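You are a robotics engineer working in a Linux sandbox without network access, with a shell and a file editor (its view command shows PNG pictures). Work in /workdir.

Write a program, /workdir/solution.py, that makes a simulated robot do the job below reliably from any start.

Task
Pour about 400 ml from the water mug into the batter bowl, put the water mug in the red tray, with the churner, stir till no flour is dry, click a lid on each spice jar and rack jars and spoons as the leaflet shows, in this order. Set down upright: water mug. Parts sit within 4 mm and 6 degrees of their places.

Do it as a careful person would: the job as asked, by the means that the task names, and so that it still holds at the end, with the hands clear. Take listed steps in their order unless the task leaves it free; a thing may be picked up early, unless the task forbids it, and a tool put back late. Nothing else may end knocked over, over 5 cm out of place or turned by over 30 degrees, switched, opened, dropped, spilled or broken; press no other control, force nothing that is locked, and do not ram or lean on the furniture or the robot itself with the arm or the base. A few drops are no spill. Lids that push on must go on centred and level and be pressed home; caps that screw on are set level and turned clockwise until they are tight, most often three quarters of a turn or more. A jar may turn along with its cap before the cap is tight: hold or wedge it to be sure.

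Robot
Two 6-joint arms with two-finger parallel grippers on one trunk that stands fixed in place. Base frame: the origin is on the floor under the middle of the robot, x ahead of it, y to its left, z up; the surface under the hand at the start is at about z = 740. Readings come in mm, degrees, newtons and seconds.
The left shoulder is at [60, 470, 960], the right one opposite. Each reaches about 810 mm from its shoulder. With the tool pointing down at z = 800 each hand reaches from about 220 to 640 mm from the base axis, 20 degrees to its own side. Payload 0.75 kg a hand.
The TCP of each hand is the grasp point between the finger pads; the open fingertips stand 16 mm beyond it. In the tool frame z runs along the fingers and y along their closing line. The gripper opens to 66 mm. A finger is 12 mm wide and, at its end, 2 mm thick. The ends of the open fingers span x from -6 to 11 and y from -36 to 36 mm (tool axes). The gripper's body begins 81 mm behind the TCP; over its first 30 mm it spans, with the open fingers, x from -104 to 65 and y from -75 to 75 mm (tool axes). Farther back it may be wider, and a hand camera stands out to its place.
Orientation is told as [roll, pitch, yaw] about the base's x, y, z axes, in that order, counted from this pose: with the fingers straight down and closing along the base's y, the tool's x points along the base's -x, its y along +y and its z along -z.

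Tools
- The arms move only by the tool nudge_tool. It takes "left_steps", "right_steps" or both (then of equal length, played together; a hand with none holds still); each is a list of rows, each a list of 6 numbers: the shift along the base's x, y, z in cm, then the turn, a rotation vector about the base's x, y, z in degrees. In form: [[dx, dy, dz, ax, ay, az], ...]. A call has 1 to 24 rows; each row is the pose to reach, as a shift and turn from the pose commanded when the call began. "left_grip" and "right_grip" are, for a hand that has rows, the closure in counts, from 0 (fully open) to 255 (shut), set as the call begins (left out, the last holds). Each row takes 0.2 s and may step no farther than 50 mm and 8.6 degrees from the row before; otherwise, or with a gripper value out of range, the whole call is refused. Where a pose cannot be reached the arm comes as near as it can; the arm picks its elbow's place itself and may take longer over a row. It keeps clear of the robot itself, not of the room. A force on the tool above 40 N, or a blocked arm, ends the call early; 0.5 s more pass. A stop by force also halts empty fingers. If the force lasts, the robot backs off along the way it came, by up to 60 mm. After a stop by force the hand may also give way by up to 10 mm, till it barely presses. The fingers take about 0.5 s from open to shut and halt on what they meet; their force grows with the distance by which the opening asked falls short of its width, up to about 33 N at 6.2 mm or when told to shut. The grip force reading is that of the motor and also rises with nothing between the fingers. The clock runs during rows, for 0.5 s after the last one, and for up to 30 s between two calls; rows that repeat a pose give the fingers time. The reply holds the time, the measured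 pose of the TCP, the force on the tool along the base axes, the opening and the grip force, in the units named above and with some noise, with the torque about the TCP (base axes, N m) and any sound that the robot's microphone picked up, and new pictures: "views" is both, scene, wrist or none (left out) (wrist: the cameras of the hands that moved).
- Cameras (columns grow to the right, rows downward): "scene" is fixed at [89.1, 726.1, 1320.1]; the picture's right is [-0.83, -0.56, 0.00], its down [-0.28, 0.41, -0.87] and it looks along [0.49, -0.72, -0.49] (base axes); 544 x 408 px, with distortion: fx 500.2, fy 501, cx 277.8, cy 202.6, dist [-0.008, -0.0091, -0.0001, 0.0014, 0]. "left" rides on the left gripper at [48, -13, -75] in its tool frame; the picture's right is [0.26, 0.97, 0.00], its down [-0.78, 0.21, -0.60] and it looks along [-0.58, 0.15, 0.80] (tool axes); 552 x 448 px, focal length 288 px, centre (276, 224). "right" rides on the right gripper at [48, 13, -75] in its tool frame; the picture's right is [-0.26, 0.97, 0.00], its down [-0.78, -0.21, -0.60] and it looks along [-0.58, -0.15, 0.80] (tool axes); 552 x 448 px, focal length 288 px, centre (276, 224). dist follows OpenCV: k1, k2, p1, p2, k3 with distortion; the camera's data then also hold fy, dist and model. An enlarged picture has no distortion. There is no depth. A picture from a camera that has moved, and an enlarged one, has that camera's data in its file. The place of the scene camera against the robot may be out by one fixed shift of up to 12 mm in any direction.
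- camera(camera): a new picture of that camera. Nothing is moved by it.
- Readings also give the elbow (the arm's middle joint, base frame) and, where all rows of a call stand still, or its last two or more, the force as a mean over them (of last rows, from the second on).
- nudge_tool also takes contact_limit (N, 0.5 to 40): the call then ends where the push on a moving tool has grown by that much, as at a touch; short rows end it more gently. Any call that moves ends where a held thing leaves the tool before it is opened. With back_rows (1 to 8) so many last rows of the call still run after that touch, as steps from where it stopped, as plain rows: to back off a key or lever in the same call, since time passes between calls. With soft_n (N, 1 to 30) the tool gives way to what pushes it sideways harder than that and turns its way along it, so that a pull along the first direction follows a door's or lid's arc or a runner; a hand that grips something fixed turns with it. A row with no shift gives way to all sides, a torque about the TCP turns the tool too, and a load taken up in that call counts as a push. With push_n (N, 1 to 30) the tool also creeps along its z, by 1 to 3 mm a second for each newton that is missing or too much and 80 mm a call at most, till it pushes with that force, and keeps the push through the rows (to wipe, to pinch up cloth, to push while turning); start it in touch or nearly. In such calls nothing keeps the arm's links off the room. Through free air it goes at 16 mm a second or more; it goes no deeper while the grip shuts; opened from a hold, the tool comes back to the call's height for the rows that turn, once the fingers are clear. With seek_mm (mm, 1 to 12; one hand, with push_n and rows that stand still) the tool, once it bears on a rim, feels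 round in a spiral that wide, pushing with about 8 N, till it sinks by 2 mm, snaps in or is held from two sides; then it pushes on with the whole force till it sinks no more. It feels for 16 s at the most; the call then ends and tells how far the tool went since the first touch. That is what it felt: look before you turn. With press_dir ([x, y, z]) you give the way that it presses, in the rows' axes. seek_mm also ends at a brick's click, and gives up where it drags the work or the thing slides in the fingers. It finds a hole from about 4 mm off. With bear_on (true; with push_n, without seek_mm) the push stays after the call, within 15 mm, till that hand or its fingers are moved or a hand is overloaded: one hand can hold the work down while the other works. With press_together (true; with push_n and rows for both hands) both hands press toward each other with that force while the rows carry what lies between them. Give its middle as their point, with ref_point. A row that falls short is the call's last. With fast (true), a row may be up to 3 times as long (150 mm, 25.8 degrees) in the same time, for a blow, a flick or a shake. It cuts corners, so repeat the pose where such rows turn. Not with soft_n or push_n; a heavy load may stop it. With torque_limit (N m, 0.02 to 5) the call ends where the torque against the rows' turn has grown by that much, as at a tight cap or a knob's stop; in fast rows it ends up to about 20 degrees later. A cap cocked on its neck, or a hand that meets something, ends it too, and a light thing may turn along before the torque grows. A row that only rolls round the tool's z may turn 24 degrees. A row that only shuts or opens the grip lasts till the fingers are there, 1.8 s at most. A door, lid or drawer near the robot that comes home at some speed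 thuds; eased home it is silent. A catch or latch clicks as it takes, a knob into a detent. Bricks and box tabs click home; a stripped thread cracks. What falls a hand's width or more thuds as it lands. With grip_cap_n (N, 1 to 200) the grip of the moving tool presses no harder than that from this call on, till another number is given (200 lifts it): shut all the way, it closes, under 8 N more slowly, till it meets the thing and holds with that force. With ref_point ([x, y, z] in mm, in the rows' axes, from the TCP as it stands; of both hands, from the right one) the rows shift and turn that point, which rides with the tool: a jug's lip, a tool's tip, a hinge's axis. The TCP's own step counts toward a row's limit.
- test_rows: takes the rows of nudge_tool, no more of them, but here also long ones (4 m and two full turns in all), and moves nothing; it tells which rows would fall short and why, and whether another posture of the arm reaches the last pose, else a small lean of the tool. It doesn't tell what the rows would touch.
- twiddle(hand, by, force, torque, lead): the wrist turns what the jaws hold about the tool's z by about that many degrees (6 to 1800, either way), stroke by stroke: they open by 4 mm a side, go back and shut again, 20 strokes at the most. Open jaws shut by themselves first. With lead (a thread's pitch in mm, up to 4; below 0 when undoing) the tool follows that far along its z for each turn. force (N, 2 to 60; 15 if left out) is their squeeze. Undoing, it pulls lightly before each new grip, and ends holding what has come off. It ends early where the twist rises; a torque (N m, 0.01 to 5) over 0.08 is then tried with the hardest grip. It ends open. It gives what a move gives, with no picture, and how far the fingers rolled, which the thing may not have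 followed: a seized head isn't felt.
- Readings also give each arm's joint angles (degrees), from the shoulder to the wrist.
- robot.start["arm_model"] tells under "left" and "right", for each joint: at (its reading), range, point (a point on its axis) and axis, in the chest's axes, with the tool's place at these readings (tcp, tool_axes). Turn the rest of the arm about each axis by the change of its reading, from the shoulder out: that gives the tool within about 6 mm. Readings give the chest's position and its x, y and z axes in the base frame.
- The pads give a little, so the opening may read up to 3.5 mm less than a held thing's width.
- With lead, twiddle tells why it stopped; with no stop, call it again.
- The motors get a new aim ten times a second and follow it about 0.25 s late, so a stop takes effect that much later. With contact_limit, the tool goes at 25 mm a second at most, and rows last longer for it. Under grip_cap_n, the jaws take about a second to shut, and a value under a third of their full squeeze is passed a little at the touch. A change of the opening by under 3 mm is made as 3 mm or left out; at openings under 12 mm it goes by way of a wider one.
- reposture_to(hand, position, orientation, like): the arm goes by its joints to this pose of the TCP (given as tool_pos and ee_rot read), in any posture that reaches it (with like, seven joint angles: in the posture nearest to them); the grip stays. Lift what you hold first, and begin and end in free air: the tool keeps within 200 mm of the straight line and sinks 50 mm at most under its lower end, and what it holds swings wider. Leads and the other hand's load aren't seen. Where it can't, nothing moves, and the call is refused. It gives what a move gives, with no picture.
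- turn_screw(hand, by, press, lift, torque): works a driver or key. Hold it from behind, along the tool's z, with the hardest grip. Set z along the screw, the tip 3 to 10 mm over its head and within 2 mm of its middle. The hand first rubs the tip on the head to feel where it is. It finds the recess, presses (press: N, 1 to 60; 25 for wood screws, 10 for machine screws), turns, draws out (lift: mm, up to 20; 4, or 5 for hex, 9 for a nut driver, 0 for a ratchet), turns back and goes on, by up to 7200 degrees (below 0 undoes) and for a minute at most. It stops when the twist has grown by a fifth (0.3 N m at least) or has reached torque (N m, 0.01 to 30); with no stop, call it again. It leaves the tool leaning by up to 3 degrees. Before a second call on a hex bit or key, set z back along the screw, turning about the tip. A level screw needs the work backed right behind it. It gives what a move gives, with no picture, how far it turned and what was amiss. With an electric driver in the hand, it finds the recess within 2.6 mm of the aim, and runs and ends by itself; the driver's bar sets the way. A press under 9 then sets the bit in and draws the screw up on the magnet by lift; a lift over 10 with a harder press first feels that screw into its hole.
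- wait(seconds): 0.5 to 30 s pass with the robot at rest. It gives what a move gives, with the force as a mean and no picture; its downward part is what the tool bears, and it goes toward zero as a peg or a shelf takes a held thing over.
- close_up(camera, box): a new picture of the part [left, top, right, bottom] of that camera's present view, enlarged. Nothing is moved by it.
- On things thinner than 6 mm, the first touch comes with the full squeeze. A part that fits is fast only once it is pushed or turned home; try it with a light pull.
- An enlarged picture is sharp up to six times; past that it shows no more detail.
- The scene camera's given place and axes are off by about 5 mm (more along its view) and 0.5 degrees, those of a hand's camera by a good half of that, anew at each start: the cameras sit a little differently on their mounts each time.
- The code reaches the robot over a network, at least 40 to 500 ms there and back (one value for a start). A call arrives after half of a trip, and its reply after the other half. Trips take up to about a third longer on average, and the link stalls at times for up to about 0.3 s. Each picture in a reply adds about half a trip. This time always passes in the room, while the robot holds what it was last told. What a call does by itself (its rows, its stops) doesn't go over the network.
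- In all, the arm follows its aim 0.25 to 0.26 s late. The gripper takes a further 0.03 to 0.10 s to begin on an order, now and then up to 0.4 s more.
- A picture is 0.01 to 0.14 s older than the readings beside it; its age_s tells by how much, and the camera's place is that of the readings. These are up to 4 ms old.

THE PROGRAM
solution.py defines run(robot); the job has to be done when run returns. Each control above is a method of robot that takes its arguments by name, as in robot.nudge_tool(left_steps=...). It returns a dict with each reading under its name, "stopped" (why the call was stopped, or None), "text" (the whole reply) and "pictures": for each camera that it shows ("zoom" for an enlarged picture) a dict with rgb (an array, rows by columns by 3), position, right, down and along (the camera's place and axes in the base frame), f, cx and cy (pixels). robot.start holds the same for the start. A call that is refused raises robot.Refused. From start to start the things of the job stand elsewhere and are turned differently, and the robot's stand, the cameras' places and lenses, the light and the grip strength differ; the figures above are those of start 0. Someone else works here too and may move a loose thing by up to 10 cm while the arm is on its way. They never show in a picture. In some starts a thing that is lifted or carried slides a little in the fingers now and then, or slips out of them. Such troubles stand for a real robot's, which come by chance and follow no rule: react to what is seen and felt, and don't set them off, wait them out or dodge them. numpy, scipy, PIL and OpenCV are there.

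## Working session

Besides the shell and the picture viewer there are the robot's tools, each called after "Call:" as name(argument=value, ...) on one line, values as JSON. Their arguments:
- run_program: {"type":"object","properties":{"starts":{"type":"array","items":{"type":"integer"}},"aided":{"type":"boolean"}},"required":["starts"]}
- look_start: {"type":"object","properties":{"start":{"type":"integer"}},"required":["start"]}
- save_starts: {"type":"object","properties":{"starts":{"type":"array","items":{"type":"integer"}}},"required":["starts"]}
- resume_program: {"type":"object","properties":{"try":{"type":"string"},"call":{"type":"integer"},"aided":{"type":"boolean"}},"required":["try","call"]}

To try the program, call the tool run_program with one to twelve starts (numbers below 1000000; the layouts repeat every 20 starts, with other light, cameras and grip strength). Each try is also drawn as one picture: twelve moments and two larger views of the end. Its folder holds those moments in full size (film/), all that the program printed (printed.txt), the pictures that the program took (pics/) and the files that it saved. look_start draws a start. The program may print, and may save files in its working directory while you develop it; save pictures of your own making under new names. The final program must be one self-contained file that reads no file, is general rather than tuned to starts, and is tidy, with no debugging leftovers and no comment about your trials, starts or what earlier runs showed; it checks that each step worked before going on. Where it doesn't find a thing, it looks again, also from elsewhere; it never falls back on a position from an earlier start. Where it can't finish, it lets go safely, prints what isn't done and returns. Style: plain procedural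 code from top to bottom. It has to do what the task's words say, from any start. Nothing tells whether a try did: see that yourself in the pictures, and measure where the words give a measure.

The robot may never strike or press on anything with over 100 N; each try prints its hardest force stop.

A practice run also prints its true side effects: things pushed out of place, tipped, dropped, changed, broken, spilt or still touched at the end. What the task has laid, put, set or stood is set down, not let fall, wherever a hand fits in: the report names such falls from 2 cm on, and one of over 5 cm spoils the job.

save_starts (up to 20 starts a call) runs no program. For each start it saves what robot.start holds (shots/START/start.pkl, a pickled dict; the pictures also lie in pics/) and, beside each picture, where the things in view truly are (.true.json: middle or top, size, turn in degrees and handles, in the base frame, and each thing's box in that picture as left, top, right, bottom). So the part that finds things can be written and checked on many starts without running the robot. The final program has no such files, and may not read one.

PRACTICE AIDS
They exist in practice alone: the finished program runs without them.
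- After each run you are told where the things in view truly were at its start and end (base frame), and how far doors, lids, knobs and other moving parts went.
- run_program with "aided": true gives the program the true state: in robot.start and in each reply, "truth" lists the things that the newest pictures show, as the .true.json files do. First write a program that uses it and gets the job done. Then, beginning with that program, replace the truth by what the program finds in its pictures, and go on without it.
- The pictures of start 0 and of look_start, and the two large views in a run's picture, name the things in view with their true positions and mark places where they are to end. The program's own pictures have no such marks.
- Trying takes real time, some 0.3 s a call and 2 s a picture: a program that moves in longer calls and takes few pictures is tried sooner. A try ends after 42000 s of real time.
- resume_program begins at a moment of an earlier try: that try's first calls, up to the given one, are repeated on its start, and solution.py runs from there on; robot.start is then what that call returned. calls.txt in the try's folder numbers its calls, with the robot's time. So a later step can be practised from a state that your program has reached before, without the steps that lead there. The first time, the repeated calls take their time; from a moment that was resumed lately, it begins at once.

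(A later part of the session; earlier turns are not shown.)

```bash
cd /workdir; cat parts/e_plan.py parts/f_hands.py
```

```text
# ------------------------------------------------------------- keeping clear

# Boxes round the rail, the bracket, the camera and the wrist: x from, x to, half width, z from, z to.
HAND_BOXES = ((-36, 36, 75, -111, -81), (-104, -36, 32, -125, -81), (38, 65, 26, -88, -62), (-40, 40, 42, -215, -111))
HAND_POINTS = np.array([(x, y, z) for x0, x1, half, z0, z1 in HAND_BOXES
                        for x in np.linspace(x0, x1, 4) for y in np.linspace(-half, half, 2 + half // 12)
                        for z in np.linspace(z0, z1, 2 + (z1 - z0) // 40)])
FINGER_POINTS = np.array([FINGER[k:k + 4] + t * (FINGER[k + 4:k + 8] - FINGER[k:k + 4])
                          for k in (0, 4) for t in np.linspace(0, 1, 6)]).reshape(-1, 3)
STAND_FRONT = 190.0


def arm_points(hand, path, gap):
    """Points on the hand and forearm, and points on the fingers, all along a path."""
    local = np.concatenate([(FINGER_POINTS + [0, gap / 2, 0]) * [1, side, 1] for side in (-1, 1)])
    body, fingers = [], []
    for q in path:
        point, axes = tool_pose(hand, q)
        body += [point + HAND_POINTS @ axes.T, np.linspace(*links(hand, q)[:2], 8) - 45 * UP]
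        fingers.append(point + local @ axes.T)
    return np.concatenate(body), np.concatenate(fingers)


def clearance(points, things):
    """The least distance of points from these things, the leaflet behind the rack and the robot's stand."""
    least = np.maximum(points[:, 0] - STAND_FRONT + 30, points[:, 2] - TABLE - 130).min()
    if state.leaflet:
        x, y, z = to_local(state.leaflet, points).T
        least = min(least, np.max([(85 + 0.42 * z - y) * 0.92, abs(x + 15) - 245, z - 275], axis=0).min())
    points = points[points[:, 2] < TABLE + MUG_HEIGHT + 40]
    for thing in things if len(points) else ():
        x, y, z = to_local(thing, points).T
        for x0, x1, y0, y1, margin, top in BULK[thing.kind]:
            across, above = box_distance(x, y, x0, x1, y0, y1) - margin, z - top
            least = min(least, np.where((across > 0) & (above > 0), np.hypot(across, above), np.maximum(across, above)).min())
    return least


def path_clearance(hand, path):
    """The least distance of an arm and its load from anything, the table included."""
    arm = state.arms[hand]
    points = list(arm_points(hand, path, arm.gap))
    if arm.load:
        load = to_world(arm.grasp, bulk_points(arm.load))
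        points += [point + load @ axes.T for point, axes in (tool_pose(hand, q) for q in path)]
    points = np.concatenate(points)
    return min(clearance(points, known_things()), points[:, 2].min() - TABLE)


def raised(hand, q, height):
    """The same hand pose lifted to a height, and drawn in as far as that takes."""
    point, axes = tool_pose(hand, q)
    if height <= point[2] - TABLE:
        return q
    for back in range(0, 200, 15):
        lifted = joints_for(hand, at(point, height) - back * direction(azimuth_to(hand, point)), axes)
        if within_limits(lifted):
            return lifted
    return q


def forward(axes):
    """The heading at right angles to the closing line, away from the hand's camera."""
    return heading(np.cross(axes[:, 1], UP))


def squared(hand, point, axes):
    """Tool axes turned about the vertical to face away from the shoulder."""
    return rot_z(azimuth_to(hand, point) - forward(axes)) @ axes


def travel(hand, goal):
    """Go to a joint pose by the lowest way that keeps clear. The mug goes slowly and stays upright."""
    arm = state.arms[hand]
    other = 'left' if hand == 'right' else 'right'
    if SIDE[other] * tool_pose(other)[0][1] > -380:
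        park(other)
    if arm.adrift:
        fix_aim(hand, *arm.aim)
    with_mug = arm.load is the('mug')
    need = 30 if with_mug else 22
    need_at_ends = min(need, path_clearance(hand, [arm.q, goal]) - 2)
    far = with_mug or apart(tool_pose(hand)[0], tool_pose(hand, goal)[0]) > 120

    def room(*corners):
        return path_clearance(hand, np.concatenate([np.linspace(a, b, 2 + int(abs(a - b).max() / 4))
                                                    for a, b in zip(corners, corners[1:])]))

    ways = []
    for height in (0, 130, 165, 200, 240, 275, 310)[far:]:
        tops = [raised(hand, q, height) for q in (arm.q, goal)]
        if with_mug:
            tops[1:1] = [joints_for(hand, point, squared(hand, point, axes))
                         for point, axes in (tool_pose(hand, q) for q in tops)]
        at_ends = min(room(arm.q, tops[0]), room(tops[-1], goal)) - need_at_ends
        ways.append((min(at_ends + 2, room(*tops) - (need if height else need_at_ends)), tops + [goal]))
        if ways[-1][0] > 0:
            break
    for corner in max(ways, key=lambda way: way[0])[1]:
        if abs(corner - arm.q).max() > 0.7:
            swing(hand, corner, 0.45 if with_mug else 1.0)


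def park(hand):
    """Go up and aside, clear of the table's things and of the other arm."""
    swing(hand, raised(hand, state.arms[hand].q, 260))
    swing(hand, joints_for(hand, SHOULDER[hand] + [280, -SIDE[hand] * 30, 90], tool_axes(0)))


def strain(q):
    """How awkward a posture is for fine work."""
    if not within_limits(q) or abs(q[3]) > 80:
        return np.inf
    return (q[3] / 45) ** 2 + (q[5] / 120) ** 2 + max(0, 48 - q[2]) / 7 + max(0, q[1] - 60) / 4 + max(0, 12 - abs(q[4])) / 3


# ----------------------------------------------------------------- looking

SURVEY = {  # reach, azimuth, height, tilt, roll
    'right': [(350, 25, 310, 20, 90), (330, 35, 230, -25, 60), (380, 20, 270, -25, 30), (410, 40, 230, -15, 15),
              (400, 35, 340, 5, 0), (330, 5, 320, -25, 0), (440, -5, 260, -5, -15), (270, 45, 250, 30, -45),
              (390, 45, 340, 10, -105), (480, 25, 250, 35, -135)],
    'left': [(510, -55, 360, 10, -150), (450, -50, 240, 10, -135), (370, -35, 260, 30, -135), (490, -65, 270, 35, -105),
             (420, -50, 300, -15, -30), (460, -15, 330, 25, 0), (270, -15, 300, 10, 30), (430, -35, 250, -25, 60),
             (450, -15, 240, 40, 105), (500, 0, 300, 30, 150)],
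}
WANTED_SHARE = {'rack': 0.55, 'churner': 0.6, 'bowl': 0.85, 'tray': 0.75}


def take_view(hand):
    """A picture from a hand at rest."""
    return make_view(hand, command(hand, [state.arms[hand].aim_q], views='wrist')['pictures'][hand])


def enlarge(view, point, radius):
    """An enlarged picture of the part of a view round a point."""
    half = radius * view.f / ((point - view.place) @ view.axes[:, 2])
    box = np.clip(project(view, point) + [[-half], [half]], 0, view.free.shape[::-1])
    try:
        reply = state.robot.close_up(camera=view.hand, box=[int(side) for side in box.ravel()])
    except state.robot.Refused:
        return view
    return make_view(view.hand, reply['pictures']['zoom'])


def survey_views(swerve):
    """Pictures of the whole table from the empty hands, with all poses swung aside by an angle."""
    views = []
    for hand in SIDE:
        park(hand)
    for hand, poses in SURVEY.items():
        if not state.arms[hand].load:
            set_gap(hand, FULL_GAP)
            for reach, azimuth, height, tilt, roll in poses:
                point = at(SHOULDER[hand] + reach * direction(azimuth + swerve), height)
                swing(hand, joints_for(hand, point, tool_axes(azimuth + swerve, tilt, roll)))
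                views.append(take_view(hand))
            park(hand)
    return views


def survey():
    """Calibrate the arms and find everything, with more pictures as long as something is missing."""
    views = []
    for swerve in (0, -12, 10):
        views += survey_views(swerve)
        calibrate(views)
        if len(known_things()) == len(state.things):
            break
    for thing in known_things():
        thing.home = Record(origin=thing.origin, axes=thing.axes)
    state.leaflet = the('rack').home


def eye_pose(hand, target, distance, azimuth, tilt, roll=0):
    """Joint readings that put a point into the free middle of the hand's picture."""
    axes = tool_axes(azimuth, tilt, roll)
    return joints_for(hand, target - axes @ [48 - 0.31 * distance, 0, 0.95 * distance - 75], axes)


def views_round(place):
    """Three pictures of the table round a place, from the nearer empty hand."""
    hand = min(SIDE, key=lambda hand: apart(SHOULDER[hand], place) + 999 * bool(state.arms[hand].load))
    if not state.arms[hand].load:
        set_gap(hand, FULL_GAP)
    views = []
    for roll in (-65, 0, 65):
        poses = [eye_pose(hand, at(place, 30), 350, azimuth_to(hand, place), tilt, roll) for tilt in range(-15, 60, 12)]
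        for q in [q for q in poses if strain(q) < 4 and path_clearance(hand, [q]) > 30][:1]:
            travel(hand, q)
            views.append(take_view(hand))
    return views


def find_in(views):
    found = place_things(views) if views else []
    for thing in found:
        loosen(thing, 20, 20)
    for shift in (8, 2) if found else ():
        for view in views:
            view.sightings = [fit for thing in found for fit in sightings_of(thing, [view], shift)]
        absorb(views)
    for thing in found:
        if not thing.home or (thing.kind == 'rack' and apart(thing.origin, thing.home.origin) > 50):
            thing.home = Record(origin=thing.origin, axes=thing.axes)
        state.leaflet = state.leaflet or the('rack').home


def find_lost():
    """Look for what is lost: first where it last was, then all over the table. The rest is 'missing'."""
    for thing in state.things:
        if thing.status == 'lost' and thing.home:
            find_in(views_round(thing.origin))
    for swerve in (5, -8):
        if any(thing.status == 'lost' for thing in state.things):
            find_in(survey_views(swerve))
    for thing in state.things:
        if thing.status == 'lost':
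            thing.status = 'missing'


def measure(view, target):
    """Refine a thing's place by a view. False if it does not show about where it was thought to be."""
    view.sightings = []
    if target.kind == 'bowl':
        clarity, place = match_rim([enlarge(view, at(target.origin, BOWL_HEIGHT), 115)], target.origin, 18, 1)
        if clarity < 2.5:
            return False
        target.origin = place
    else:
        fit = sight(view, target, (8, 8, 1, 0, 0, 5), (20, 10, 5, 3))
        if not convincing(fit):
            return False
        jump = apart(fit.origin, target.origin)
        target.origin, target.axes = at(fit.origin, target.origin[2] - TABLE), fit.axes
        loosen(target, max(0.7, jump), 0.3 if jump < 2 else 3)
        view.sightings = [fit]
    for thing in known_things(target):
        if not thing.support:
            view.sightings += [fit for fit in sightings_of(thing, [view], 3) if apart(fit.origin, thing.origin) < 2.5]
    absorb([view])
    return True


def vantages(hand, target, point, axes):
    """Joint poses near a working pose from which a thing shows well, the best first."""
    arm = state.arms[hand]
    view = blank_view(hand, arm.q, arm.lens)
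    with_mug = arm.load is the('mug')
    tilt = np.degrees(np.arccos(-axes[2, 2]))
    edges = to_world(target, np.concatenate([piece[1] for piece in outline(target, 300 * UP)]))
    choices = []
    for steeper in (0,) if with_mug or tilt < 15 else np.arange(0, tilt + 1, 14):
        turned = turn(steeper * unit(np.cross(UP, axes[:, 2]))) @ axes
        for x, y, z in product((0, -22, -50, 30), (0, -60, 60, -120, 120), (-85, -110, -145, -190, -250)):
            eye = point + turned @ [x, y, z]
            view.q = joints_for(hand, eye, squared(hand, eye, turned) if with_mug else turned)
            if strain(view.q) < 7:
                view.place, view.axes = camera_pose(view)
                share = min(in_sight(view, target, edges).mean() / WANTED_SHARE.get(target.kind, 0.95), 1)
                slant = max(0, 0.8 - unit(view.place - edges.mean(0))[2])
                choices.append((length(eye - point) / 120 + abs(y) / 100 + steeper / 50 + 6 * slant - 5 * share, view.q))
    tried = []
    for _, q in sorted(choices, key=lambda choice: choice[0]):
        eye = tool_pose(hand, q)[0]
        if all(length(eye - other) > 50 for other in tried) and path_clearance(hand, [q]) > 14:
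            tried.append(eye)
            yield q


def lose(thing):
    thing.status = 'lost'
    raise Trouble('the %s is not where it was' % thing.name)


def inspect(hand, target, point, axes):
    """Measure a thing from near a working pose, and from elsewhere if it does not show."""
    was = target.origin
    for q in islice(vantages(hand, target, point, axes), 2):
        travel(hand, q)
        if measure(take_view(hand), target):
            break
    else:
        lose(target)
    if apart(was, target.origin) > 15:
        raise Trouble('the %s has moved' % target.name)


# ---------------------------------------------------------------- handling
# A hold is how the tool takes a thing, in the thing's frame. A site is where a thing stands or is
# to stand; its yaw is None where any will do. A stance is a hand with a hold at a site.

HOVER = 85.0
LIFT = 35.0
ROUND = ('lid', 'capped')
EASY_COST, RESTAGE_COST = 7.0, 4.0


def make_hold(pad, axes, depth, opening, gaps, cost, **more):
    """The pads meet at `pad`, `depth` beyond the TCP; `gaps` is the range of the opening when they hold."""
    return Record(**{'point': np.array(pad) - depth * axes[:, 2], 'axes': axes, 'away': -HOVER * axes[:, 2],
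                     'opening': opening, 'gaps': gaps, 'cost': cost, 'exact': True, **more})


def round_holds(kind):
    for tilt in (0, 10, 20, 28, 35, 42, 49, 56):
        lowest = 8 * np.cos(np.radians(tilt)) + 6 * np.sin(np.radians(tilt)) + 2.5
        pad, depth = (lowest, 8) if kind == 'lid' else (CAPPED_HEIGHT - 7, 6)
        yield make_hold(pad * UP, tool_axes(0, tilt), depth, 57, (44, 50), tilt / (9 if kind == 'lid' else 13))


def spoon_holds():
    """At the root of the handle. A hold that leans sideways may roll the spoon, so it only serves to bring it near."""
    for facing, lean, sideways in product((180, 0), (0, 10, 20, 30, 40, -15), (0, -12, 12, -23, 23, -33, 33)):
        axes = turn([sideways, 0, 0]) @ tool_axes(facing, lean)
        yield make_hold((16, 0, 21), axes, 6, 38, (9, 26), abs(lean) / 15 + abs(sideways) / 8, exact=not sideways)


def mug_holds():
    """One finger inside the rim and one outside, opposite the lip that pours and well aside of the handle."""
    for side, tilt, aside in product((1, -1), (22, 30, 38, 45, 51), (*range(-115, -24, 10), *range(25, 116, 10))):
        lip = rot_z(aside + 180)
        pad = lip @ [-39, -side * (16 * np.sin(np.radians(tilt)) - 5), MUG_HEIGHT - 6]
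        yield make_hold(pad, lip @ tool_axes(90 * side, tilt), 0, 30, (1.2, 11), abs(tilt - 38) / 15,
                        away=55 * UP, lip=lip, side=side)


HOLDS = {
    'lid': list(round_holds('lid')), 'capped': list(round_holds('capped')),
    'spoon': list(spoon_holds()), 'mug': list(mug_holds()),
    'churner': [make_hold((-66, 0, 13.5), tool_axes(180, tilt), 6, 40, (11, 18), abs(tilt) / 8) for tilt in (0, -12, 12, 24)],
    'rack': [make_hold((x, -28, 21), turn([0, sideways, 0]) @ tool_axes(90, lean), 9, 36, (15, 25), lean / 15 + sideways / 6)
             for x, lean, sideways in product((-23,), (10, 20, 30, 40), (0, 8, 15))],
}


def make_site(origin, yaw=None, support=None):
    return Record(origin=origin, yaw=yaw, support=support)


def site_of(thing):
    return make_site(thing.origin, None if thing.kind in ROUND else yaw_of(thing), thing.support)


def work_pose(stance, origin=None, yaw=None):
    spin = rot_z(stance.yaw if yaw is None else yaw)
    return (stance.site.origin if origin is None else origin) + spin @ stance.hold.point, spin @ stance.hold.axes


def room_for(stance, thing):
    """The clearance on the way in and out of a stance; none if the arm cannot go that way."""
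    point, axes = work_pose(stance)
    there = posed(thing, stance.site.origin, rot_z(stance.yaw))
    shifts = [t * there.axes @ stance.hold.away for t in (1, 0.6, 0.3, 0.12, 0)] + [t * LIFT * UP for t in (0.4, 1)]
    path = [joints_for(stance.hand, point + shift, axes) for shift in shifts]
    bends = np.array(path)[:, 4] * np.sign(path[0][4])
    if max(map(strain, path)) == np.inf or bends.min() < 4 or abs(np.diff(path, axis=0)).max() > 50:
        return 0
    body, fingers = arm_points(stance.hand, path, stance.hold.opening)
    if thing.kind in ('mug', 'spoon') and stance.site.origin is not thing.origin:
        fingers = np.r_[fingers, to_world(there, bulk_points(thing)) + 4 * UP]
    if fingers[:, 2].min() < TABLE + 1:
        return 0
    return min(clearance(body, known_things(thing) + [there]), body[:, 2].min() - TABLE - 3,
               clearance(fingers, known_things(thing, stance.site.support)))


def best_stance(hand, thing, hold, site, bound=np.inf):
    """The easiest way for a hand to bring a hold to a site, if one costs less than the bound."""
    yaws = [site.yaw]
    if site.yaw is None:
        swerves = np.arange(-135, 136, 15) if hold.axes[2, 2] < -0.999 else np.arange(-64, 65, 8)
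        yaws = azimuth_to(hand, site.origin) - forward(hold.axes) + swerves
    stances = [Record(hand=hand, hold=hold, site=site, yaw=yaw) for yaw in yaws]
    for stance in stances:
        stance.cost = strain(joints_for(hand, *work_pose(stance)))
    best = None
    for stance in sorted(stances, key=lambda stance: stance.cost):
        room = room_for(stance, thing) if stance.cost < bound else 0
        stance.cost += max(0, 12 - room) ** 2 / 16
        if room > 1.5 and stance.cost < bound:
            best, bound = stance, stance.cost
    return best


def stances_at(thing, site, holds):
    """All hands and holds that work at a site, the easiest first."""
    stances = [best_stance(hand, thing, hold, site) for hand in SIDE for hold in holds
               if apart(SHOULDER[hand], site.origin) < 800]
    return sorted(filter(None, stances), key=lambda stance: stance.cost + stance.hold.cost)


def best_move(thing, stances, site):
    """Of these stances, the one whose hold serves best at another site too: cost and both stances."""
    best = (np.inf, None, None)
    for stance in stances:
        cost = stance.cost + stance.hold.cost
        other = cost < best[0] and best_stance(stance.hand, thing, stance.hold, site, best[0] - cost)
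        if other:
            best = (cost + other.cost, stance, other)
    return best


def free_sites(thing, hands):
    """Bare places for a thing that these hands reach with ease, those near it first."""
    spots = table_grid(25).reshape(-1, 3)
    spots = spots[(spots[:, 0] > STAND_FRONT + 80) & (spots[:, 0] < 640) & (abs(spots[:, 1] + 90) < 520)]
    room = np.min([side_distance(other, spots) - 45 * (other.kind == 'rack') for other in known_things(thing)], axis=0)
    room -= length(bulk_points(thing)[:, :2]).max()
    cost = length(spots - thing.origin) / 150 + np.maximum(0, 45 - room) / 12 + 99 * (room < 14)
    for hand in hands:
        reach = length((spots - SHOULDER[hand])[:, :2])
        cost += np.maximum(0, reach - 530) / 25 + np.maximum(0, 400 - reach) / 50
    chosen = []
    for number in np.argsort(cost)[:min(np.sum(cost < 99), 120)]:
        if len(chosen) < 10 and all(apart(spots[number], spot) > 40 for spot in chosen):
            chosen.append(spots[number])
    turns = (180, 135, -135, 90, -90) if thing.kind == 'spoon' else (None,)
    return [make_site(spot, angle and azimuth_to(hands[-1], spot) + angle) for spot in chosen for angle in turns]


def plan_route(thing, goal, restage_cost):
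    """The first move of the easiest route to a goal, which may lead by way of a free site."""
    holds = HOLDS[thing.kind]
    picks = stances_at(thing, site_of(thing), holds)
    best = best_move(thing, [pick for pick in picks if pick.hold.exact], goal)
    if best[0] > EASY_COST and picks:
        puts = stances_at(thing, goal, [hold for hold in holds if hold.exact])
        for site in free_sites(thing, [picks[0].hand, puts[0].hand]) if puts else ():
            cost, pick, put = best_move(thing, picks[:10], site)
            if cost + restage_cost < best[0]:
                cost += restage_cost + best_move(thing, puts[:8], site)[0]
                best = min(best, (cost, pick, put), key=lambda move: move[0])
    return best[1:]


def held_pose(hand):
    point, axes = tool_pose(hand)
    grasp = state.arms[hand].grasp
    return point + axes @ grasp.origin, axes @ grasp.axes


def carry_pose(hand, origin, axes):
    """The tool pose that gives the load this pose."""
    grasp = state.arms[hand].grasp
    return origin - axes @ grasp.axes.T @ grasp.origin, axes @ grasp.axes.T


def note_grasp(hand, origin, axes):
    """Keep a pose as the load's, in the tool's frame."""
    point, tool = tool_pose(hand)
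    state.arms[hand].grasp = Record(origin=(origin - point) @ tool, axes=tool.T @ axes)


def holding(hand):
    arm = state.arms[hand]
    return arm.pick.hold.gaps[0] < arm.gap < arm.pick.hold.gaps[1]


def check_load(hand, spread=None):
    """Make sure that the load is still there, and measure how it sits in the fingers."""
    arm = state.arms[hand]
    if not holding(hand):
        raise Trouble('the %s is not in the fingers' % arm.load.name)
    load = posed(arm.load, *held_pose(hand))
    top = to_world(load, (0, 0, BULK[load.kind][0][5]))
    if spread and unit(camera_pose(Record(hand=hand, q=arm.q))[0] - top)[2] > 0.45:
        view = take_view(hand)
        view.free = view.past_fingers
        fit = sight(view, posed(load, *held_pose(hand)), spread, (20, 10, 5, 3))
        if fit and fit.match > 0.6:
            note_grasp(hand, fit.origin, fit.axes)


def grip(thing, stance):
    """Look at a thing, go to it and shut the fingers on it."""
    hand, hold, arm = stance.hand, stance.hold, state.arms[stance.hand]

    def pose(share):
        yaw = stance.yaw if thing.kind in ROUND else yaw_of(thing)
        point, axes = work_pose(stance, thing.origin, yaw)
        return point + share * rot_z(yaw) @ hold.away, axes

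    set_gap(hand, hold.opening)
    inspect(hand, thing, *pose(0))
    travel(hand, joints_for(hand, *pose(1)))
    slide(hand, *pose(0.4))
    view = take_view(hand)
    fit = sight(view, thing, (4, 4, 1, 0, 0, 3), (12, 6, 3))
    if fit and fit.shown > 0.4 and fit.match < 0.35:
        lose(thing)
    if thing.kind in ROUND and unit(view.place - at(thing.origin, BULK[thing.kind][0][5]))[2] > 0.7:
        measure(view, thing)
    slide(hand, *pose(0), speed=0.6)
    settle(hand, *pose(0), 1.0, 1.3)
    set_gap(hand, 0)
    arm.pick = stance
    if not holding(hand):
        set_gap(hand, hold.opening)
        slide(hand, *pose(1))
        lose(thing)
    if thing.kind in ROUND:
        thing.axes = rot_z(stance.yaw)
    stance.site, stance.yaw = site_of(thing), yaw_of(thing)
    arm.load, thing.status = thing, 'held'
    point, axes = tool_pose(hand)
    off_centre = (point + 6 * axes[:, 2] - pose(0)[0] - 6 * pose(0)[1][:, 2]) @ axes[:, 1]
    note_grasp(hand, thing.origin + (off_centre * axes[:, 1] if thing.kind not in ('mug', 'rack') else 0), thing.axes)


def pick_up(thing, stance):
    hand = stance.hand
    grip(thing, stance)
    point, axes = tool_pose(hand)
    slide(hand, point + LIFT * UP, axes, 0.5)
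    check_load(hand, {'lid': (4, 4, 0.5, 0, 0, 0), 'capped': (4, 4, 0.5, 0, 0, 0), 'spoon': (3, 2, 2, 6, 4, 4)}.get(thing.kind))


def fetch(thing, goal):
    """Take a thing so that it can go to a goal, setting it down on the way if need be. Gives the stance there."""
    for restage_cost in (RESTAGE_COST, 3 * RESTAGE_COST, np.inf):
        pick, put = plan_route(thing, goal, restage_cost)
        if not pick:
            raise Trouble('no hand can bring the %s to its place' % thing.name)
        pick_up(thing, pick)
        if put.site is goal:
            return put
        set_down(put)


def hover(stance, origin, height):
    """Bring the load over a place."""
    hand, axes = stance.hand, rot_z(stance.yaw)
    travel(hand, joints_for(hand, *carry_pose(hand, origin + max(height, LIFT) * UP, axes)))
    check_load(hand)
    slide(hand, *carry_pose(hand, origin + height * UP, axes), speed=0.6)


def centre(stance, origin, across):
    hand = stance.hand
    settle(hand, *carry_pose(hand, origin, rot_z(stance.yaw)), across, 2.0, state.arms[hand].grasp.origin)


def lower(stance, origin, top, bottom):
    """Step the load down between two heights over a place till something bears it. Gives its height then."""
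    hand = stance.hand
    sticking = 2.5 + (apart(origin, SHOULDER[hand]) / 380) ** 2
    for height in np.linspace(top, bottom, 1 + int(np.ceil((top - bottom) / 3.5))):
        step_to(hand, *carry_pose(hand, origin + height * UP, rot_z(stance.yaw)), in_touch=True)
        reached = held_pose(hand)[0][2] - origin[2]
        if reached > height + sticking:
            break
    return reached


def let_go(stance, opening=None):
    """Open the fingers and back away. The load stays at the height of the stance's site."""
    hand, arm = stance.hand, state.arms[stance.hand]
    thing, (origin, axes) = arm.load, held_pose(hand)
    thing.origin, thing.axes = at(origin, stance.site.origin[2] - TABLE), rot_z(heading(axes[:, 0]))
    thing.support, thing.status, arm.load = stance.site.support, 'known', None
    loosen(thing, 3, 5)
    set_gap(hand, opening or stance.hold.opening)
    point, axes = tool_pose(hand)
    slide(hand, point + 0.8 * rot_z(stance.yaw) @ stance.hold.away, axes, 0.7)


def set_down(stance):
    """Stand the load on the table, the tray or the floor of a slot."""
    hover(stance, stance.site.origin, 14)
    centre(stance, stance.site.origin + 14 * UP, 1.0)
    lower(stance, stance.site.origin, 9, -2)
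    let_go(stance)


def insert(stance, origin, mouth):
    """Lower the load to its seat through a mouth this high over it, feeling round if it lands on the edge."""
    hover(stance, origin, mouth + 7)
    rings = [(0, 0)] + [(1.8, angle) for angle in range(0, 360, 90)] + [(3.5, angle) for angle in range(45, 405, 60)]
    for radius, angle in rings:
        aim = origin + radius * direction(stance.yaw + angle)
        centre(stance, aim + (mouth + 5) * UP, 0.7)
        if lower(stance, aim, mouth + 1, mouth - 9) < mouth - 3.5:
            return lower(stance, aim, max(mouth - 12, -2), -2)
    raise Trouble('the %s does not go in' % state.arms[stance.hand].load.name)


def put_aside(hand):
    """Set the load down where it was taken, or else on a free site."""
    arm = state.arms[hand]
    thing, source = arm.load, arm.pick.site
    sites = free_sites(thing, [hand])
    if not source.support and clearance(source.origin + bulk_points(thing) @ rot_z(arm.pick.yaw).T, known_things()) > 0:
        sites.insert(0, source)
    stances = filter(None, (best_stance(hand, thing, arm.pick.hold, site) for site in sites))
    set_down(next(stances, arm.pick))
```

```bash
cd /workdir; cat parts/g_batter.py parts/h_spices.py parts/i_run.py parts/dbg.py exp/dry.py
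```

```text
# ---------------------------------------------------------------- the batter

POUR = 400.0  # ml
MUG_DEPTHS = np.arange(2.5, MUG_HEIGHT)
MUG_BORE = np.maximum(36.6 + 0.0165 * MUG_DEPTHS, 41.5 - 0.36 * (MUG_HEIGHT - MUG_DEPTHS))
FLOW_HEAD = 3.0  # how far the water stands over the lip when it has all but stopped running
PINCH_GIVE = 2.5  # how much farther the mug tips than the fingers
STIR_RADIUS = 56.0
BATTER_LEVEL, BATTER_RADIUS = 42.0, 66.0


def water_up_to(level):
    return np.pi * np.sum(MUG_BORE ** 2 * np.clip(level - MUG_DEPTHS + 0.5, 0, 1)) / 1000


def water_kept(tilt):
    """How much stays in the mug at a tilt."""
    c, s = np.cos(np.radians(tilt)), np.sin(np.radians(tilt))
    surface = np.max(MUG_DEPTHS * c - MUG_BORE * s) + FLOW_HEAD
    half_angle = np.arccos(np.clip((MUG_DEPTHS * c - surface) / s / MUG_BORE, -1, 1))
    return np.sum(MUG_BORE ** 2 * (half_angle - np.sin(2 * half_angle) / 2)) / 1000


def tilt_keeping(water):
    tilts = np.arange(88, 4.9, -0.5)
    return np.interp(water, [water_kept(tilt) for tilt in tilts], tilts, left=96)


def water_line(view, mug):
    """The height of the sharpest edge on the mug's far inner wall, and how sharp it is."""
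    levels = np.arange(4, 120, 0.5)
    outs = np.array([direction(heading(mug.origin - view.place) + angle) for angle in range(-70, 71, 4)])
    wall = mug.origin + np.interp(levels, MUG_DEPTHS, MUG_BORE)[:, None, None] * outs + levels[:, None, None] * UP
    pixels = project(view, wall)
    inward = unit(pixels - project(view, wall + UP))
    logs = np.log(view.rgb + 4)
    steps = [sample(logs, pixels + k * inward) for k in (-6, -2, 2, 6)]
    edge = steps[2] - steps[1] - (steps[1] - steps[0] + steps[3] - steps[2]) / 2
    sharpness = length(np.mean(np.clip(edge, -0.15, 0.15) * shows(view, wall)[..., None], axis=1))
    return levels[sharpness.argmax()], sharpness.max()


def water_in_mug(hand):
    """Measure the water in the standing mug, from more sides till two looks agree."""
    mug, levels = the('mug'), []
    set_gap(hand, FULL_GAP)
    for swerve, tilt in ((0, 5), (30, 6), (-30, 6), (0, 14), (20, 20), (-20, 20), (0, 28)):
        q = eye_pose(hand, mug.origin + 120 * UP, 175, azimuth_to(hand, mug.origin) + swerve, tilt)
        if strain(q) == np.inf or path_clearance(hand, [q]) < 15:
            continue
        travel(hand, q)
        view = take_view(hand)
        if not measure(view, mug):
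            if levels:
                continue
            lose(mug)
        level, _ = water_line(enlarge(view, mug.origin + 100 * UP, 55), mug)
        agreeing = [other for other in levels if abs(other - level) < 4]
        if agreeing:
            return water_up_to(np.mean(agreeing + [level]))
        levels.append(level)
    raise Trouble('the water in the mug could not be measured')


def pour_pose(stance, tilt):
    """The mug's pose while pouring. Its foot stays over the bowl as long as water could run down its wall."""
    bowl = the('bowl').origin
    way = azimuth_to(stance.hand, bowl) - 85 * stance.hold.side
    ahead = np.interp(tilt, [0, 25, 35, 45, 55, 65, 80], [-50, 0, 12, 17, 5, -20, -30])
    angle = np.radians(max(tilt, 1))
    height = max(92 + min((ahead + 98) / np.tan(angle), MUG_HEIGHT * np.cos(angle)), 118)
    frame = rot_z(way) @ rot_y(tilt)
    return at(bowl + ahead * direction(way), height) - frame @ [MUG_RIM, 0, MUG_HEIGHT], frame @ stance.hold.lip.T


def pour_strain(stance, last_tilt):
    """How awkward the pour is with this hold."""
    hand, hold = stance.hand, stance.hold
    poses = [pour_pose(stance, tilt) for tilt in np.linspace(0, last_tilt, 14)]
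    path = np.array(joint_path(hand, [(origin + axes @ hold.point, axes @ hold.axes) for origin, axes in poses], np.zeros(6)))
    if not all(map(within_limits, path)) or abs(np.diff(path, axis=0)).max() > 30 or abs(path[:, 3]).max() > 130:
        return np.inf
    points = np.concatenate(arm_points(hand, path, 5) + tuple(origin + bulk_points(the('mug')) @ axes.T for origin, axes in poses))
    if clearance(points, known_things(the('mug'), the('bowl'))) < 10:
        return np.inf
    return max(0, 45 - path[:, 2].min()) / 7 + max(0, 20 - abs(path[:, 4]).min()) / 5


def tray_site():
    tray = the('tray')
    return make_site(tray.origin + TRAY_FLOOR * UP, None, tray)


def tip_mug(stance, water):
    """Tip the mug over the bowl till what is still to be poured has run out, and right it again."""
    hand = stance.hand
    first = max(tilt_keeping(water) - 12, 2)
    last = tilt_keeping(water - POUR + state.poured) - PINCH_GIVE

    def tip(tilts):
        follow(hand, joint_path(hand, [carry_pose(hand, *pour_pose(stance, tilt)) for tilt in tilts], state.arms[hand].q))

    tip(np.arange(0, first, 2))
    state.poured = POUR
    tip(np.arange(first, last, 1.6))
    tip([last] * 5)
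    tip([last] * 4)
    tip(np.linspace(last, 0, 24)[1:])


def pour():
    mug, bowl = the('mug'), the('bowl')
    need(mug, bowl, the('tray'))
    hand = min(SIDE, key=lambda hand: apart(SHOULDER[hand], mug.origin))
    water = water_in_mug(hand)
    state.water = state.water or water
    state.poured = state.water - water
    if state.poured > POUR - 30 or water < 10:
        return
    choices = []
    for stance in stances_at(mug, site_of(mug), HOLDS['mug']):
        swerve = wrap(forward(work_pose(stance)[1]) - azimuth_to(stance.hand, mug.origin))
        if abs(swerve) < 45:
            put = best_stance(stance.hand, mug, stance.hold, tray_site())
            cost = stance.cost + stance.hold.cost + abs(swerve) / 10 + pour_strain(stance, 88)
            choices.append((cost + (put.cost if put else 20), stance))
    cost, stance = min(choices, key=lambda choice: choice[0], default=(np.inf, None))
    if cost == np.inf:
        raise Trouble('no hold of the mug reaches over the bowl')
    hand = stance.hand
    pick_up(mug, stance)
    inspect(hand, bowl, *carry_pose(hand, *pour_pose(stance, 0)))
    travel(hand, joints_for(hand, *carry_pose(hand, *pour_pose(stance, 0))))
    check_load(hand)
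    tip_mug(stance, water)
    mug_to_tray()
    state.poured = state.water - water_in_mug(hand)
    if state.poured < POUR - 30 and state.water - state.poured > 10:
        raise Trouble('only %d ml have been poured' % state.poured)


def mug_to_tray():
    mug, tray = the('mug'), the('tray')
    need(tray)
    hand = next((hand for hand, arm in state.arms.items() if arm.load is mug), None)
    if hand:
        put = best_stance(hand, mug, state.arms[hand].pick.hold, tray_site())
        if not put:
            raise Trouble('this hold of the mug does not reach the tray')
    else:
        need(mug)
        if apart(mug.origin, tray.origin) < 10:
            return
        put = fetch(mug, tray_site())
    inspect(put.hand, tray, *work_pose(put))
    put.site = tray_site()
    set_down(put)
    inspect(put.hand, mug, *work_pose(put))
    if apart(mug.origin, tray.origin) > 10:
        raise Trouble('the mug is off the middle of the tray')


def stir_poses(hand, places):
    """Tool poses that put the upright churner's tip at these places, each as radius, angle and height in the bowl."""
    bowl = the('bowl').origin
    axes = rot_z(azimuth_to(hand, bowl) + 180) @ rot_y(90)
    return [carry_pose(hand, at(bowl + radius * direction(angle), height) - axes @ [114, 0, SHAFT_HEIGHT], axes)
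            for radius, angle, height in places]


def swirl(hand):
    """Stir outward from the middle, so that the head passes through all the floating flour."""
    turns = np.arange(0, 12, 1 / 14)
    radii = np.interp(turns, [0, 0.5, 5, 10, 12], [0, 12, 40, STIR_RADIUS, STIR_RADIUS])
    places = [(0, 0, 80), (0, 0, 50)] + list(zip(radii, 360 * turns, np.interp(radii, [45, 56], [28, 33]))) \
        + [(35, 0, 36), (10, 0, 45), (0, 0, 70)]
    follow(hand, joint_path(hand, stir_poses(hand, places), state.arms[hand].q), in_touch=True)
    follow(hand, joint_path(hand, stir_poses(hand, [(0, 0, 70)] * 8 + [(0, 0, 90), (0, 0, 110)]), state.arms[hand].q))


def dry_flour(hand):
    """The share of the batter's surface that is still white."""
    bowl = the('bowl')
    set_gap(hand, FULL_GAP)
    spots = np.stack(np.meshgrid(*[np.arange(-BATTER_RADIUS, BATTER_RADIUS)] * 2, [BATTER_LEVEL]), -1)[:, :, 0]
    inside, shares = length(spots[..., :2]) < BATTER_RADIUS, []
    for swerve in (-20, 20):
        poses = [eye_pose(hand, at(bowl.origin, 45), 270, azimuth_to(hand, bowl.origin) + swerve, tilt) for tilt in range(0, 40, 6)]
        travel(hand, min(poses, key=lambda q: strain(q) + abs(q[1] + q[2] + q[4] - 180) / 10))
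        view = take_view(hand)
        if not measure(view, bowl):
            lose(bowl)
        view = enlarge(view, at(bowl.origin, BATTER_LEVEL), 85)
        colours = sample(view.colour, project(view, bowl.origin + spots))
        white = (colours[..., 1] > -0.13) & (colours[..., 2] > 0.25) & inside & shows(view, bowl.origin + spots)
        shares.append(cv2.morphologyEx(white.astype(np.uint8), cv2.MORPH_OPEN, np.ones((3, 3))).sum() / inside.sum())
    return min(shares)


def stir():
    churner, bowl = the('churner'), the('bowl')
    need(churner, bowl)
    picks = stances_at(churner, site_of(churner), HOLDS['churner'])
    picks = [pick for pick in picks if apart(SHOULDER[pick.hand], bowl.origin) < 745]
    if not picks:
        raise Trouble('no hand reaches both the churner and the bowl')
    hand = picks[0].hand
    pick_up(churner, picks[0])
    inspect(hand, bowl, at(bowl.origin, 60), tool_axes(azimuth_to(hand, bowl.origin), 42))
    travel(hand, joints_for(hand, *stir_poses(hand, [(0, 0, 110)])[0]))
    check_load(hand)
    swirl(hand)
    put_aside(hand)
    inspect(hand, churner, *work_pose(picks[0]))
    share = dry_flour(hand)
    if share > 0.01:
        raise Trouble('dry flour still covers %d%% of the batter' % round(100 * share))


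# ---------------------------------------------------------------- the spices

LID_SEAT = CAPPED_HEIGHT - LID_HEIGHT
RACK_REACH = 730.0  # the farthest from the shoulder that a jar can be put in a hole with ease
RACK_SHIFT, RACK_TURN = 41.0, 8.0  # the most that the rack may be drawn out of its place


def press(hand, forces, snaps):
    """Press down harder and harder till a snap is heard. True if it was."""
    rest = state.arms[hand].aim_q
    for force in forces:
        if state.snaps == snaps:
            bear_down(hand, force, rest)
    bear_down(hand, 0, rest)
    return state.snaps > snaps


def press_lid(jar):
    """Press a lid that rests on its jar home with the tips of the shut fingers. True if it snapped."""
    stances = stances_at(jar, site_of(jar), HOLDS['capped'])
    if not stances:
        raise Trouble('no hand reaches the %s jar' % jar.name)
    hand, (point, axes) = stances[0].hand, work_pose(stances[0])
    inspect(hand, jar, point, axes)
    tip = np.array([6.0 if axes[2, 2] > -0.999 else 0.0, 0, 16])
    point, snaps = jar.origin + CAPPED_HEIGHT * UP - axes @ tip, state.snaps
    set_gap(hand, 0)
    travel(hand, joints_for(hand, point + 30 * UP, axes))
    slide(hand, point + 6 * UP, axes, 0.6)
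    settle(hand, point + 6 * UP, axes, 1.0, 2.0, tip)
    for height in (3, 0, -1.5):
        step_to(hand, point + height * UP, axes, in_touch=True)
    snapped = press(hand, (12, 20, 27, 33), snaps)
    slide(hand, point + 40 * UP, axes)
    return snapped


def choose_lid(goal):
    """The leftmost lid that can be brought to a jar, as the jars are closed from the left."""
    for lid in sorted(things_of('lid'), key=lambda lid: -lid.origin[1]):
        if lid.status == 'known' and plan_route(lid, goal, RESTAGE_COST)[0]:
            return lid
    raise Trouble('no lid can be brought to the jar')


def close_jar(jar):
    need(jar)
    if jar.kind == 'jar':
        goal = make_site(jar.origin + LID_SEAT * UP, None, jar)
        lid = choose_lid(goal)
        put = fetch(lid, goal)
        inspect(put.hand, jar, *work_pose(put))
        check_load(put.hand, (3, 1, 1.5, 0, 2, 0))
        snaps = state.snaps
        insert(put, jar.origin + LID_SEAT * UP, 10.5)
        jar.snapped = press(put.hand, (7, 13, 18), snaps)
        jar.origin, jar.kind = at(held_pose(put.hand)[0], 0), 'capped'
        let_go(put)
        lid.status = 'used'
        loosen(jar, 3, 5)
    if not jar.snapped:
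        jar.snapped = press_lid(jar)
    if not jar.snapped:
        raise Trouble('the lid of the %s jar has not snapped on' % jar.name)


def rack_site(place, yaw=None):
    rack = the('rack')
    return make_site(to_world(rack, np.r_[place, RACK_FLOOR]), yaw, rack)


def farthest_hole(rack):
    return max((to_world(rack, np.r_[hole, 0]) for hole in HOLES.values()), key=lambda hole: apart(hole, SHOULDER['right']))


def move_away(thing):
    """Put a thing that is in the way on a free site."""
    picks = stances_at(thing, site_of(thing), HOLDS[thing.kind])
    moves = [best_move(thing, picks[:10], site) for site in free_sites(thing, ['right'])[:15]]
    _, pick, put = min(moves, key=lambda move: move[0], default=(0, None, None))
    if not pick:
        raise Trouble('the %s cannot be moved out of the way' % thing.name)
    pick_up(thing, pick)
    set_down(put)


def draw_rack_near():
    """If a hole is too far off, slide the rack a little toward the right arm, held by the wall between two holes."""
    rack = the('rack')
    need(rack)
    excess = apart(farthest_hole(rack), SHOULDER['right']) - RACK_REACH
    if excess < 8 or apart(rack.origin, rack.home.origin) > RACK_SHIFT - 8:
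        return
    toward = direction(azimuth_to('right', farthest_hole(rack)) + 180)
    shift = rack.origin + excess * toward - rack.home.origin
    origin = rack.home.origin + shift * min(1, RACK_SHIFT / length(shift))
    goals = [posed(rack, origin, rot_z(angle) @ rack.axes) for angle in np.linspace(0, RACK_TURN, 9)]
    goal = min(goals, key=lambda goal: max(apart(farthest_hole(goal), SHOULDER['right']), RACK_REACH + 1))
    for thing in known_things(rack):
        if thing.kind in ('capped', 'spoon') and thing.support is not rack \
                and side_distance(goal, to_world(thing, bulk_points(thing))).min() < 10:
            move_away(thing)
    _, pick, put = best_move(rack, stances_at(rack, site_of(rack), HOLDS['rack']), make_site(goal.origin, yaw_of(goal)))
    if not pick:
        raise Trouble('no hand can take hold of the rack')
    grip(rack, pick)
    try:
        slide(pick.hand, *carry_pose(pick.hand, goal.origin, goal.axes), speed=0.25, in_touch=True)
    finally:
        let_go(put)
    loosen(rack, 10, 10)
    inspect(pick.hand, rack, *work_pose(put))


def rack_jar(jar):
    rack = the('rack')
    need(jar, rack)
    if jar.kind != 'capped' or not jar.snapped:
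        raise Trouble('the %s jar is not closed' % jar.name)
    if jar.support is rack and apart(jar.origin, rack_site(HOLES[jar.name]).origin) < 5:
        return
    put = fetch(jar, rack_site(HOLES[jar.name]))
    inspect(put.hand, rack, *work_pose(put))
    check_load(put.hand, (3, 1, 1.5, 0, 2, 0))
    put.site = rack_site(HOLES[jar.name])
    height = insert(put, put.site.origin, RACK_TOP - RACK_FLOOR)
    if height > 7:
        raise Trouble('the %s jar sticks in its hole' % jar.name)
    let_go(put, 54)
    inspect(put.hand, jar, *work_pose(put))
    if apart(jar.origin, put.site.origin) > 5:
        raise Trouble('the %s jar does not stand in its hole' % jar.name)


def slot_site(slot):
    return rack_site(slot, yaw_of(the('rack')) - 90)


def lies_in(spoon, slot):
    goal = slot_site(slot)
    return spoon.support is the('rack') and apart(spoon.origin, goal.origin) < 2.3 and abs(wrap(yaw_of(spoon) - goal.yaw)) < 3.5


def rack_spoon(spoon, slot):
    rack = the('rack')
    need(spoon, rack)
    if lies_in(spoon, slot):
        return
    put = fetch(spoon, slot_site(slot))
    inspect(put.hand, rack, *work_pose(put))
    check_load(put.hand, (3, 2, 2, 6, 4, 4))
    put.site = slot_site(slot)
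    put.yaw = put.site.yaw
    set_down(put)
    inspect(put.hand, spoon, *work_pose(put))
    if not lies_in(spoon, slot):
        raise Trouble('%s is off the middle of its slot' % spoon.name)


# ------------------------------------------------------------------ the job

def need(*things):
    for thing in things:
        if thing.status != 'known':
            raise Trouble('the %s has not been found' % thing.name)


def recover():
    """After trouble: back off, find what is lost and empty the hands."""
    for hand, arm in state.arms.items():
        if arm.load and not holding(hand):
            arm.load.origin = at(held_pose(hand)[0], 0)
            arm.load.status, arm.load = 'lost', None
        point, axes = tool_pose(hand)
        if point[2] < TABLE + (260 if arm.load else 180):
            if not arm.load and arm.gap < 10:
                set_gap(hand, 25)
            swing(hand, raised(hand, arm.q, point[2] - TABLE + 45), 0.5)
        if arm.load and arm.load.kind in ('mug', 'churner'):
            put_aside(hand)
    find_lost()
    for hand, arm in state.arms.items():
        if arm.load:
            put_aside(hand)


def attempt(what, tries, step, *things):
    """Work at a step till it holds. True if it does."""
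    for _ in range(tries):
        try:
            if state.troubled:
                recover()
                state.troubled = False
            step(*things)
            return True
        except Trouble as trouble:
            print('While trying to %s: %s.' % (what, trouble))
            state.troubled = True
    state.undone.append(what)
    return False


def withdraw():
    for hand in SIDE:
        park(hand)


def run(robot):
    state.leaflet, state.water, state.poured, state.troubled, state.undone = None, None, 0.0, False, []
    start_arms(robot)
    list_things()
    if attempt('find the things', 2, survey):
        if attempt('pour the water', 5, pour):
            attempt('put the mug in the tray', 4, mug_to_tray)
        attempt('stir the batter', 5, stir)
        jars = [the(name) for name in SPICES]
        for jar in sorted(jars, key=lambda jar: -jar.origin[1]):
            attempt('close the %s jar' % jar.name, 5, close_jar, jar)
        attempt('draw the rack near', 4, draw_rack_near)
        for jar in jars:
            attempt('rack the %s jar' % jar.name, 5, rack_jar, jar)
        for spoon, slot in zip(sorted(things_of('spoon'), key=lambda spoon: spoon.origin[0]), SLOTS):
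            attempt('rack %s' % spoon.name, 6, rack_spoon, spoon, slot)
    attempt('take the hands away', 3, withdraw)
    print('Not done: %s.' % '; '.join(state.undone) if state.undone else 'All done.')


# ---- development harness
import pickle, time, traceback, os, sys
np.set_printoptions(precision=1, suppress=True, linewidth=200)
LOG = []
DBG = open('dbg.txt', 'w', buffering=1) if os.getcwd().startswith('/workdir/runs') else sys.stdout
def D(*a): print('[%d]' % getattr(getattr(state, 'robot', None), 'n', 0), *['%.1f' % x if isinstance(x, (float, np.floating)) else x for x in a], file=DBG)
class Proxy:
    def __init__(s, r, n=0): s._r = r; s.start = r.start; s.Refused = r.Refused; s.n = n; s.truth = []; s.last = None; s.t = 0
    def __getattr__(s, name):
        f = getattr(s._r, name)
        def g(**k):
            try: r = f(**k)
            except s.Refused as e: s.n += 1; D('REFUSED', name, str(e)[:200]); LOG.append((name, k, None)); raise
            s.n += 1; d = dict(r); s.t = r.get('t', s.t)
            if 'left_tool_pos' in r: s.last = r
            if r.get('truth') and d.get('pictures'): s.truth = r['truth']
            if d.get('pictures'):
                d['pictures'] = {c: dict(p, rgb=cv2.imencode('.png', np.ascontiguousarray(p['rgb']))[1]) for c, p in d['pictures'].items()}
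            extra = [l for l in r['text'].split('\n') if not l.startswith(('t:', 'left_', 'right_', 'chest', 'picture', 'truth', 'left joints', 'right joints', 'stops so far')) and l.strip()]
            if extra and name != 'camera' and name != 'close_up': D('TEXT', ' / '.join(extra)[:300])
            LOG.append((name, k, d)); return r
        return g
def dump(): pickle.dump((dict(state.robot.start), LOG), open('log.pkl', 'wb'))
def checkpoint(tag):
    d = {k: v for k, v in vars(state).items() if k not in ('robot',)}
    pickle.dump((state.robot.n, d), open('ck_%d.pkl' % state.robot.n, 'wb'))
def restore(robot, path):
    n, d = pickle.load(open('/workdir/runs/' + path + '.pkl', 'rb')); vars(state).update(d); state.robot = Proxy(robot, n)
def F(h): return np.array(state.robot.last[h + '_wrist_force'])
def S(s): return '%s tilt%d sw%d c%.1f r%d' % (s.hand[0], np.degrees(np.arccos(-s.hold.axes[2, 2])) + .5, wrap(forward(work_pose(s)[1]) - azimuth_to(s.hand, s.site.origin)), s.cost, apart(s.site.origin, SHOULDER[s.hand]))
def TR(thing):
    w = {'capped': thing.name, 'jar': thing.name}.get(thing.kind, thing.kind); T = [t for t in state.robot.truth if w in t['name'] and 'centre' in t]
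    if not T: return ''
    t = min(T, key=lambda t: apart(t['centre'], thing.origin)); return 'TRUE %s yaw %s tilt %s z %s' % (t['centre'], t['yaw'], t.get('tilt'), t.get('foot_top_z'))
def hook(name, before=None, after=None):
    f = globals()[name]
    def g(*a, **k):
        pre = before(*a, **k) if before else None
        r = f(*a, **k)
        if after: after(pre, r, *a, **k)
        return r
    globals()[name] = g
def rel(s, o): p, a = held_pose(s.hand); return np.r_[(p - o) @ rot_z(s.yaw), np.degrees(a[:2, 2] @ rot_z(s.yaw)[:2, :2])]
_sight = sight
def sight(view, thing, spread, reaches=(8, 4, 2.5), *a):
    fit = _sight(view, thing, spread, reaches, *a)
    if reaches[0] > 8: D('  sight', thing.name, fit and 'match %.2f shown %.2f' % (fit.match, fit.shown), fit and to_local(thing, fit.origin), fit and turn_vector(thing.axes.T @ fit.axes), 'd', length(view.place - thing.origin))
    return fit
hook('match_rim', None, lambda p, r, v, o, *a: D('  rim', r[0], r[1] - o))
hook('water_line', None, lambda p, r, v, m: D('  level', r[0], '%.3f' % r[1], water_up_to(r[0])))
hook('grip', lambda t, s: D('GRIP', t.name, S(s)), lambda p, r, t, s: D('  gap', state.arms[s.hand].gap, 'off', state.arms[s.hand].grasp.origin + s.hold.axes.T @ s.hold.point, F(s.hand)))
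hook('hover', lambda s, o, h: D('PUT', state.arms[s.hand].load.name, S(s)))
hook('lower', lambda s, o, a, b: rel(s, o), lambda p, r, s, o, a, b: D('  lower', a, b, p, '->', rel(s, o), F(s.hand)))
hook('bear_down', None, lambda p, r, h, f, rest: D('  bear', f, tool_pose(h)[0][2] - TABLE, F(h), state.arms[h].gap))
hook('dry_flour', None, lambda p, r, h: D('  dry %.4f' % r))
hook('find_in', None, lambda p, r, v: D('FIND', len(v), [(t.name, t.status) for t in state.things if t.status in ('lost', 'missing')]))
hook('inspect', None, lambda p, r, h, t, *a: D('  seen', t.name, t.origin[:2], yaw_of(t), TR(t)))
hook('survey', None, lambda p, r: D('SURVEY', [(t.name, t.status) for t in state.things if t.status != 'known'], [a.errors[:6] for a in state.arms.values()]))
hook('attempt', lambda w, *a: (checkpoint(w), D('=====', w, 'sim', state.robot.t, 'cpu', time.process_time())))
_print = print
def print(*a, **k):
    if 'file' in k: return _print(*a, **k)
    D('!!!', *a)
    if a[0].startswith(('Not', 'All')): _print(*a)
_run = run
def run(robot):
    try: main(robot)
    except Exception: D(traceback.format_exc()[-1200:]); _print('CRASH')
    D('END sim', state.robot.t, 'cpu', time.process_time()); dump()
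def main(robot): _run(Proxy(robot))
# dry variant: no water leaves the mug, the churner stays above the flour
SWITCH = open('/workdir/dev_switch').read()
_water_in_mug = water_in_mug
def tip_mug(stance, water):
    hand = stance.hand; D('tip', water, tilt_keeping(water), tilt_keeping(water - POUR), joints_for(hand, *carry_pose(hand, *pour_pose(stance, 0))), rel(stance, pour_pose(stance, 0)[0]))
    take_view(hand); D(TR(the('mug'))); state.fake = 400
def water_in_mug(hand): return state.water - state.fake if hasattr(state, 'fake') else _water_in_mug(hand)
def swirl(hand):
    follow(hand, joint_path(hand, stir_poses(hand, [(56, a, 110) for a in np.arange(0, 720, 360 / 14)]), state.arms[hand].q), in_touch=True)
_dry = dry_flour
def dry_flour(hand): _dry(hand); return 0
```

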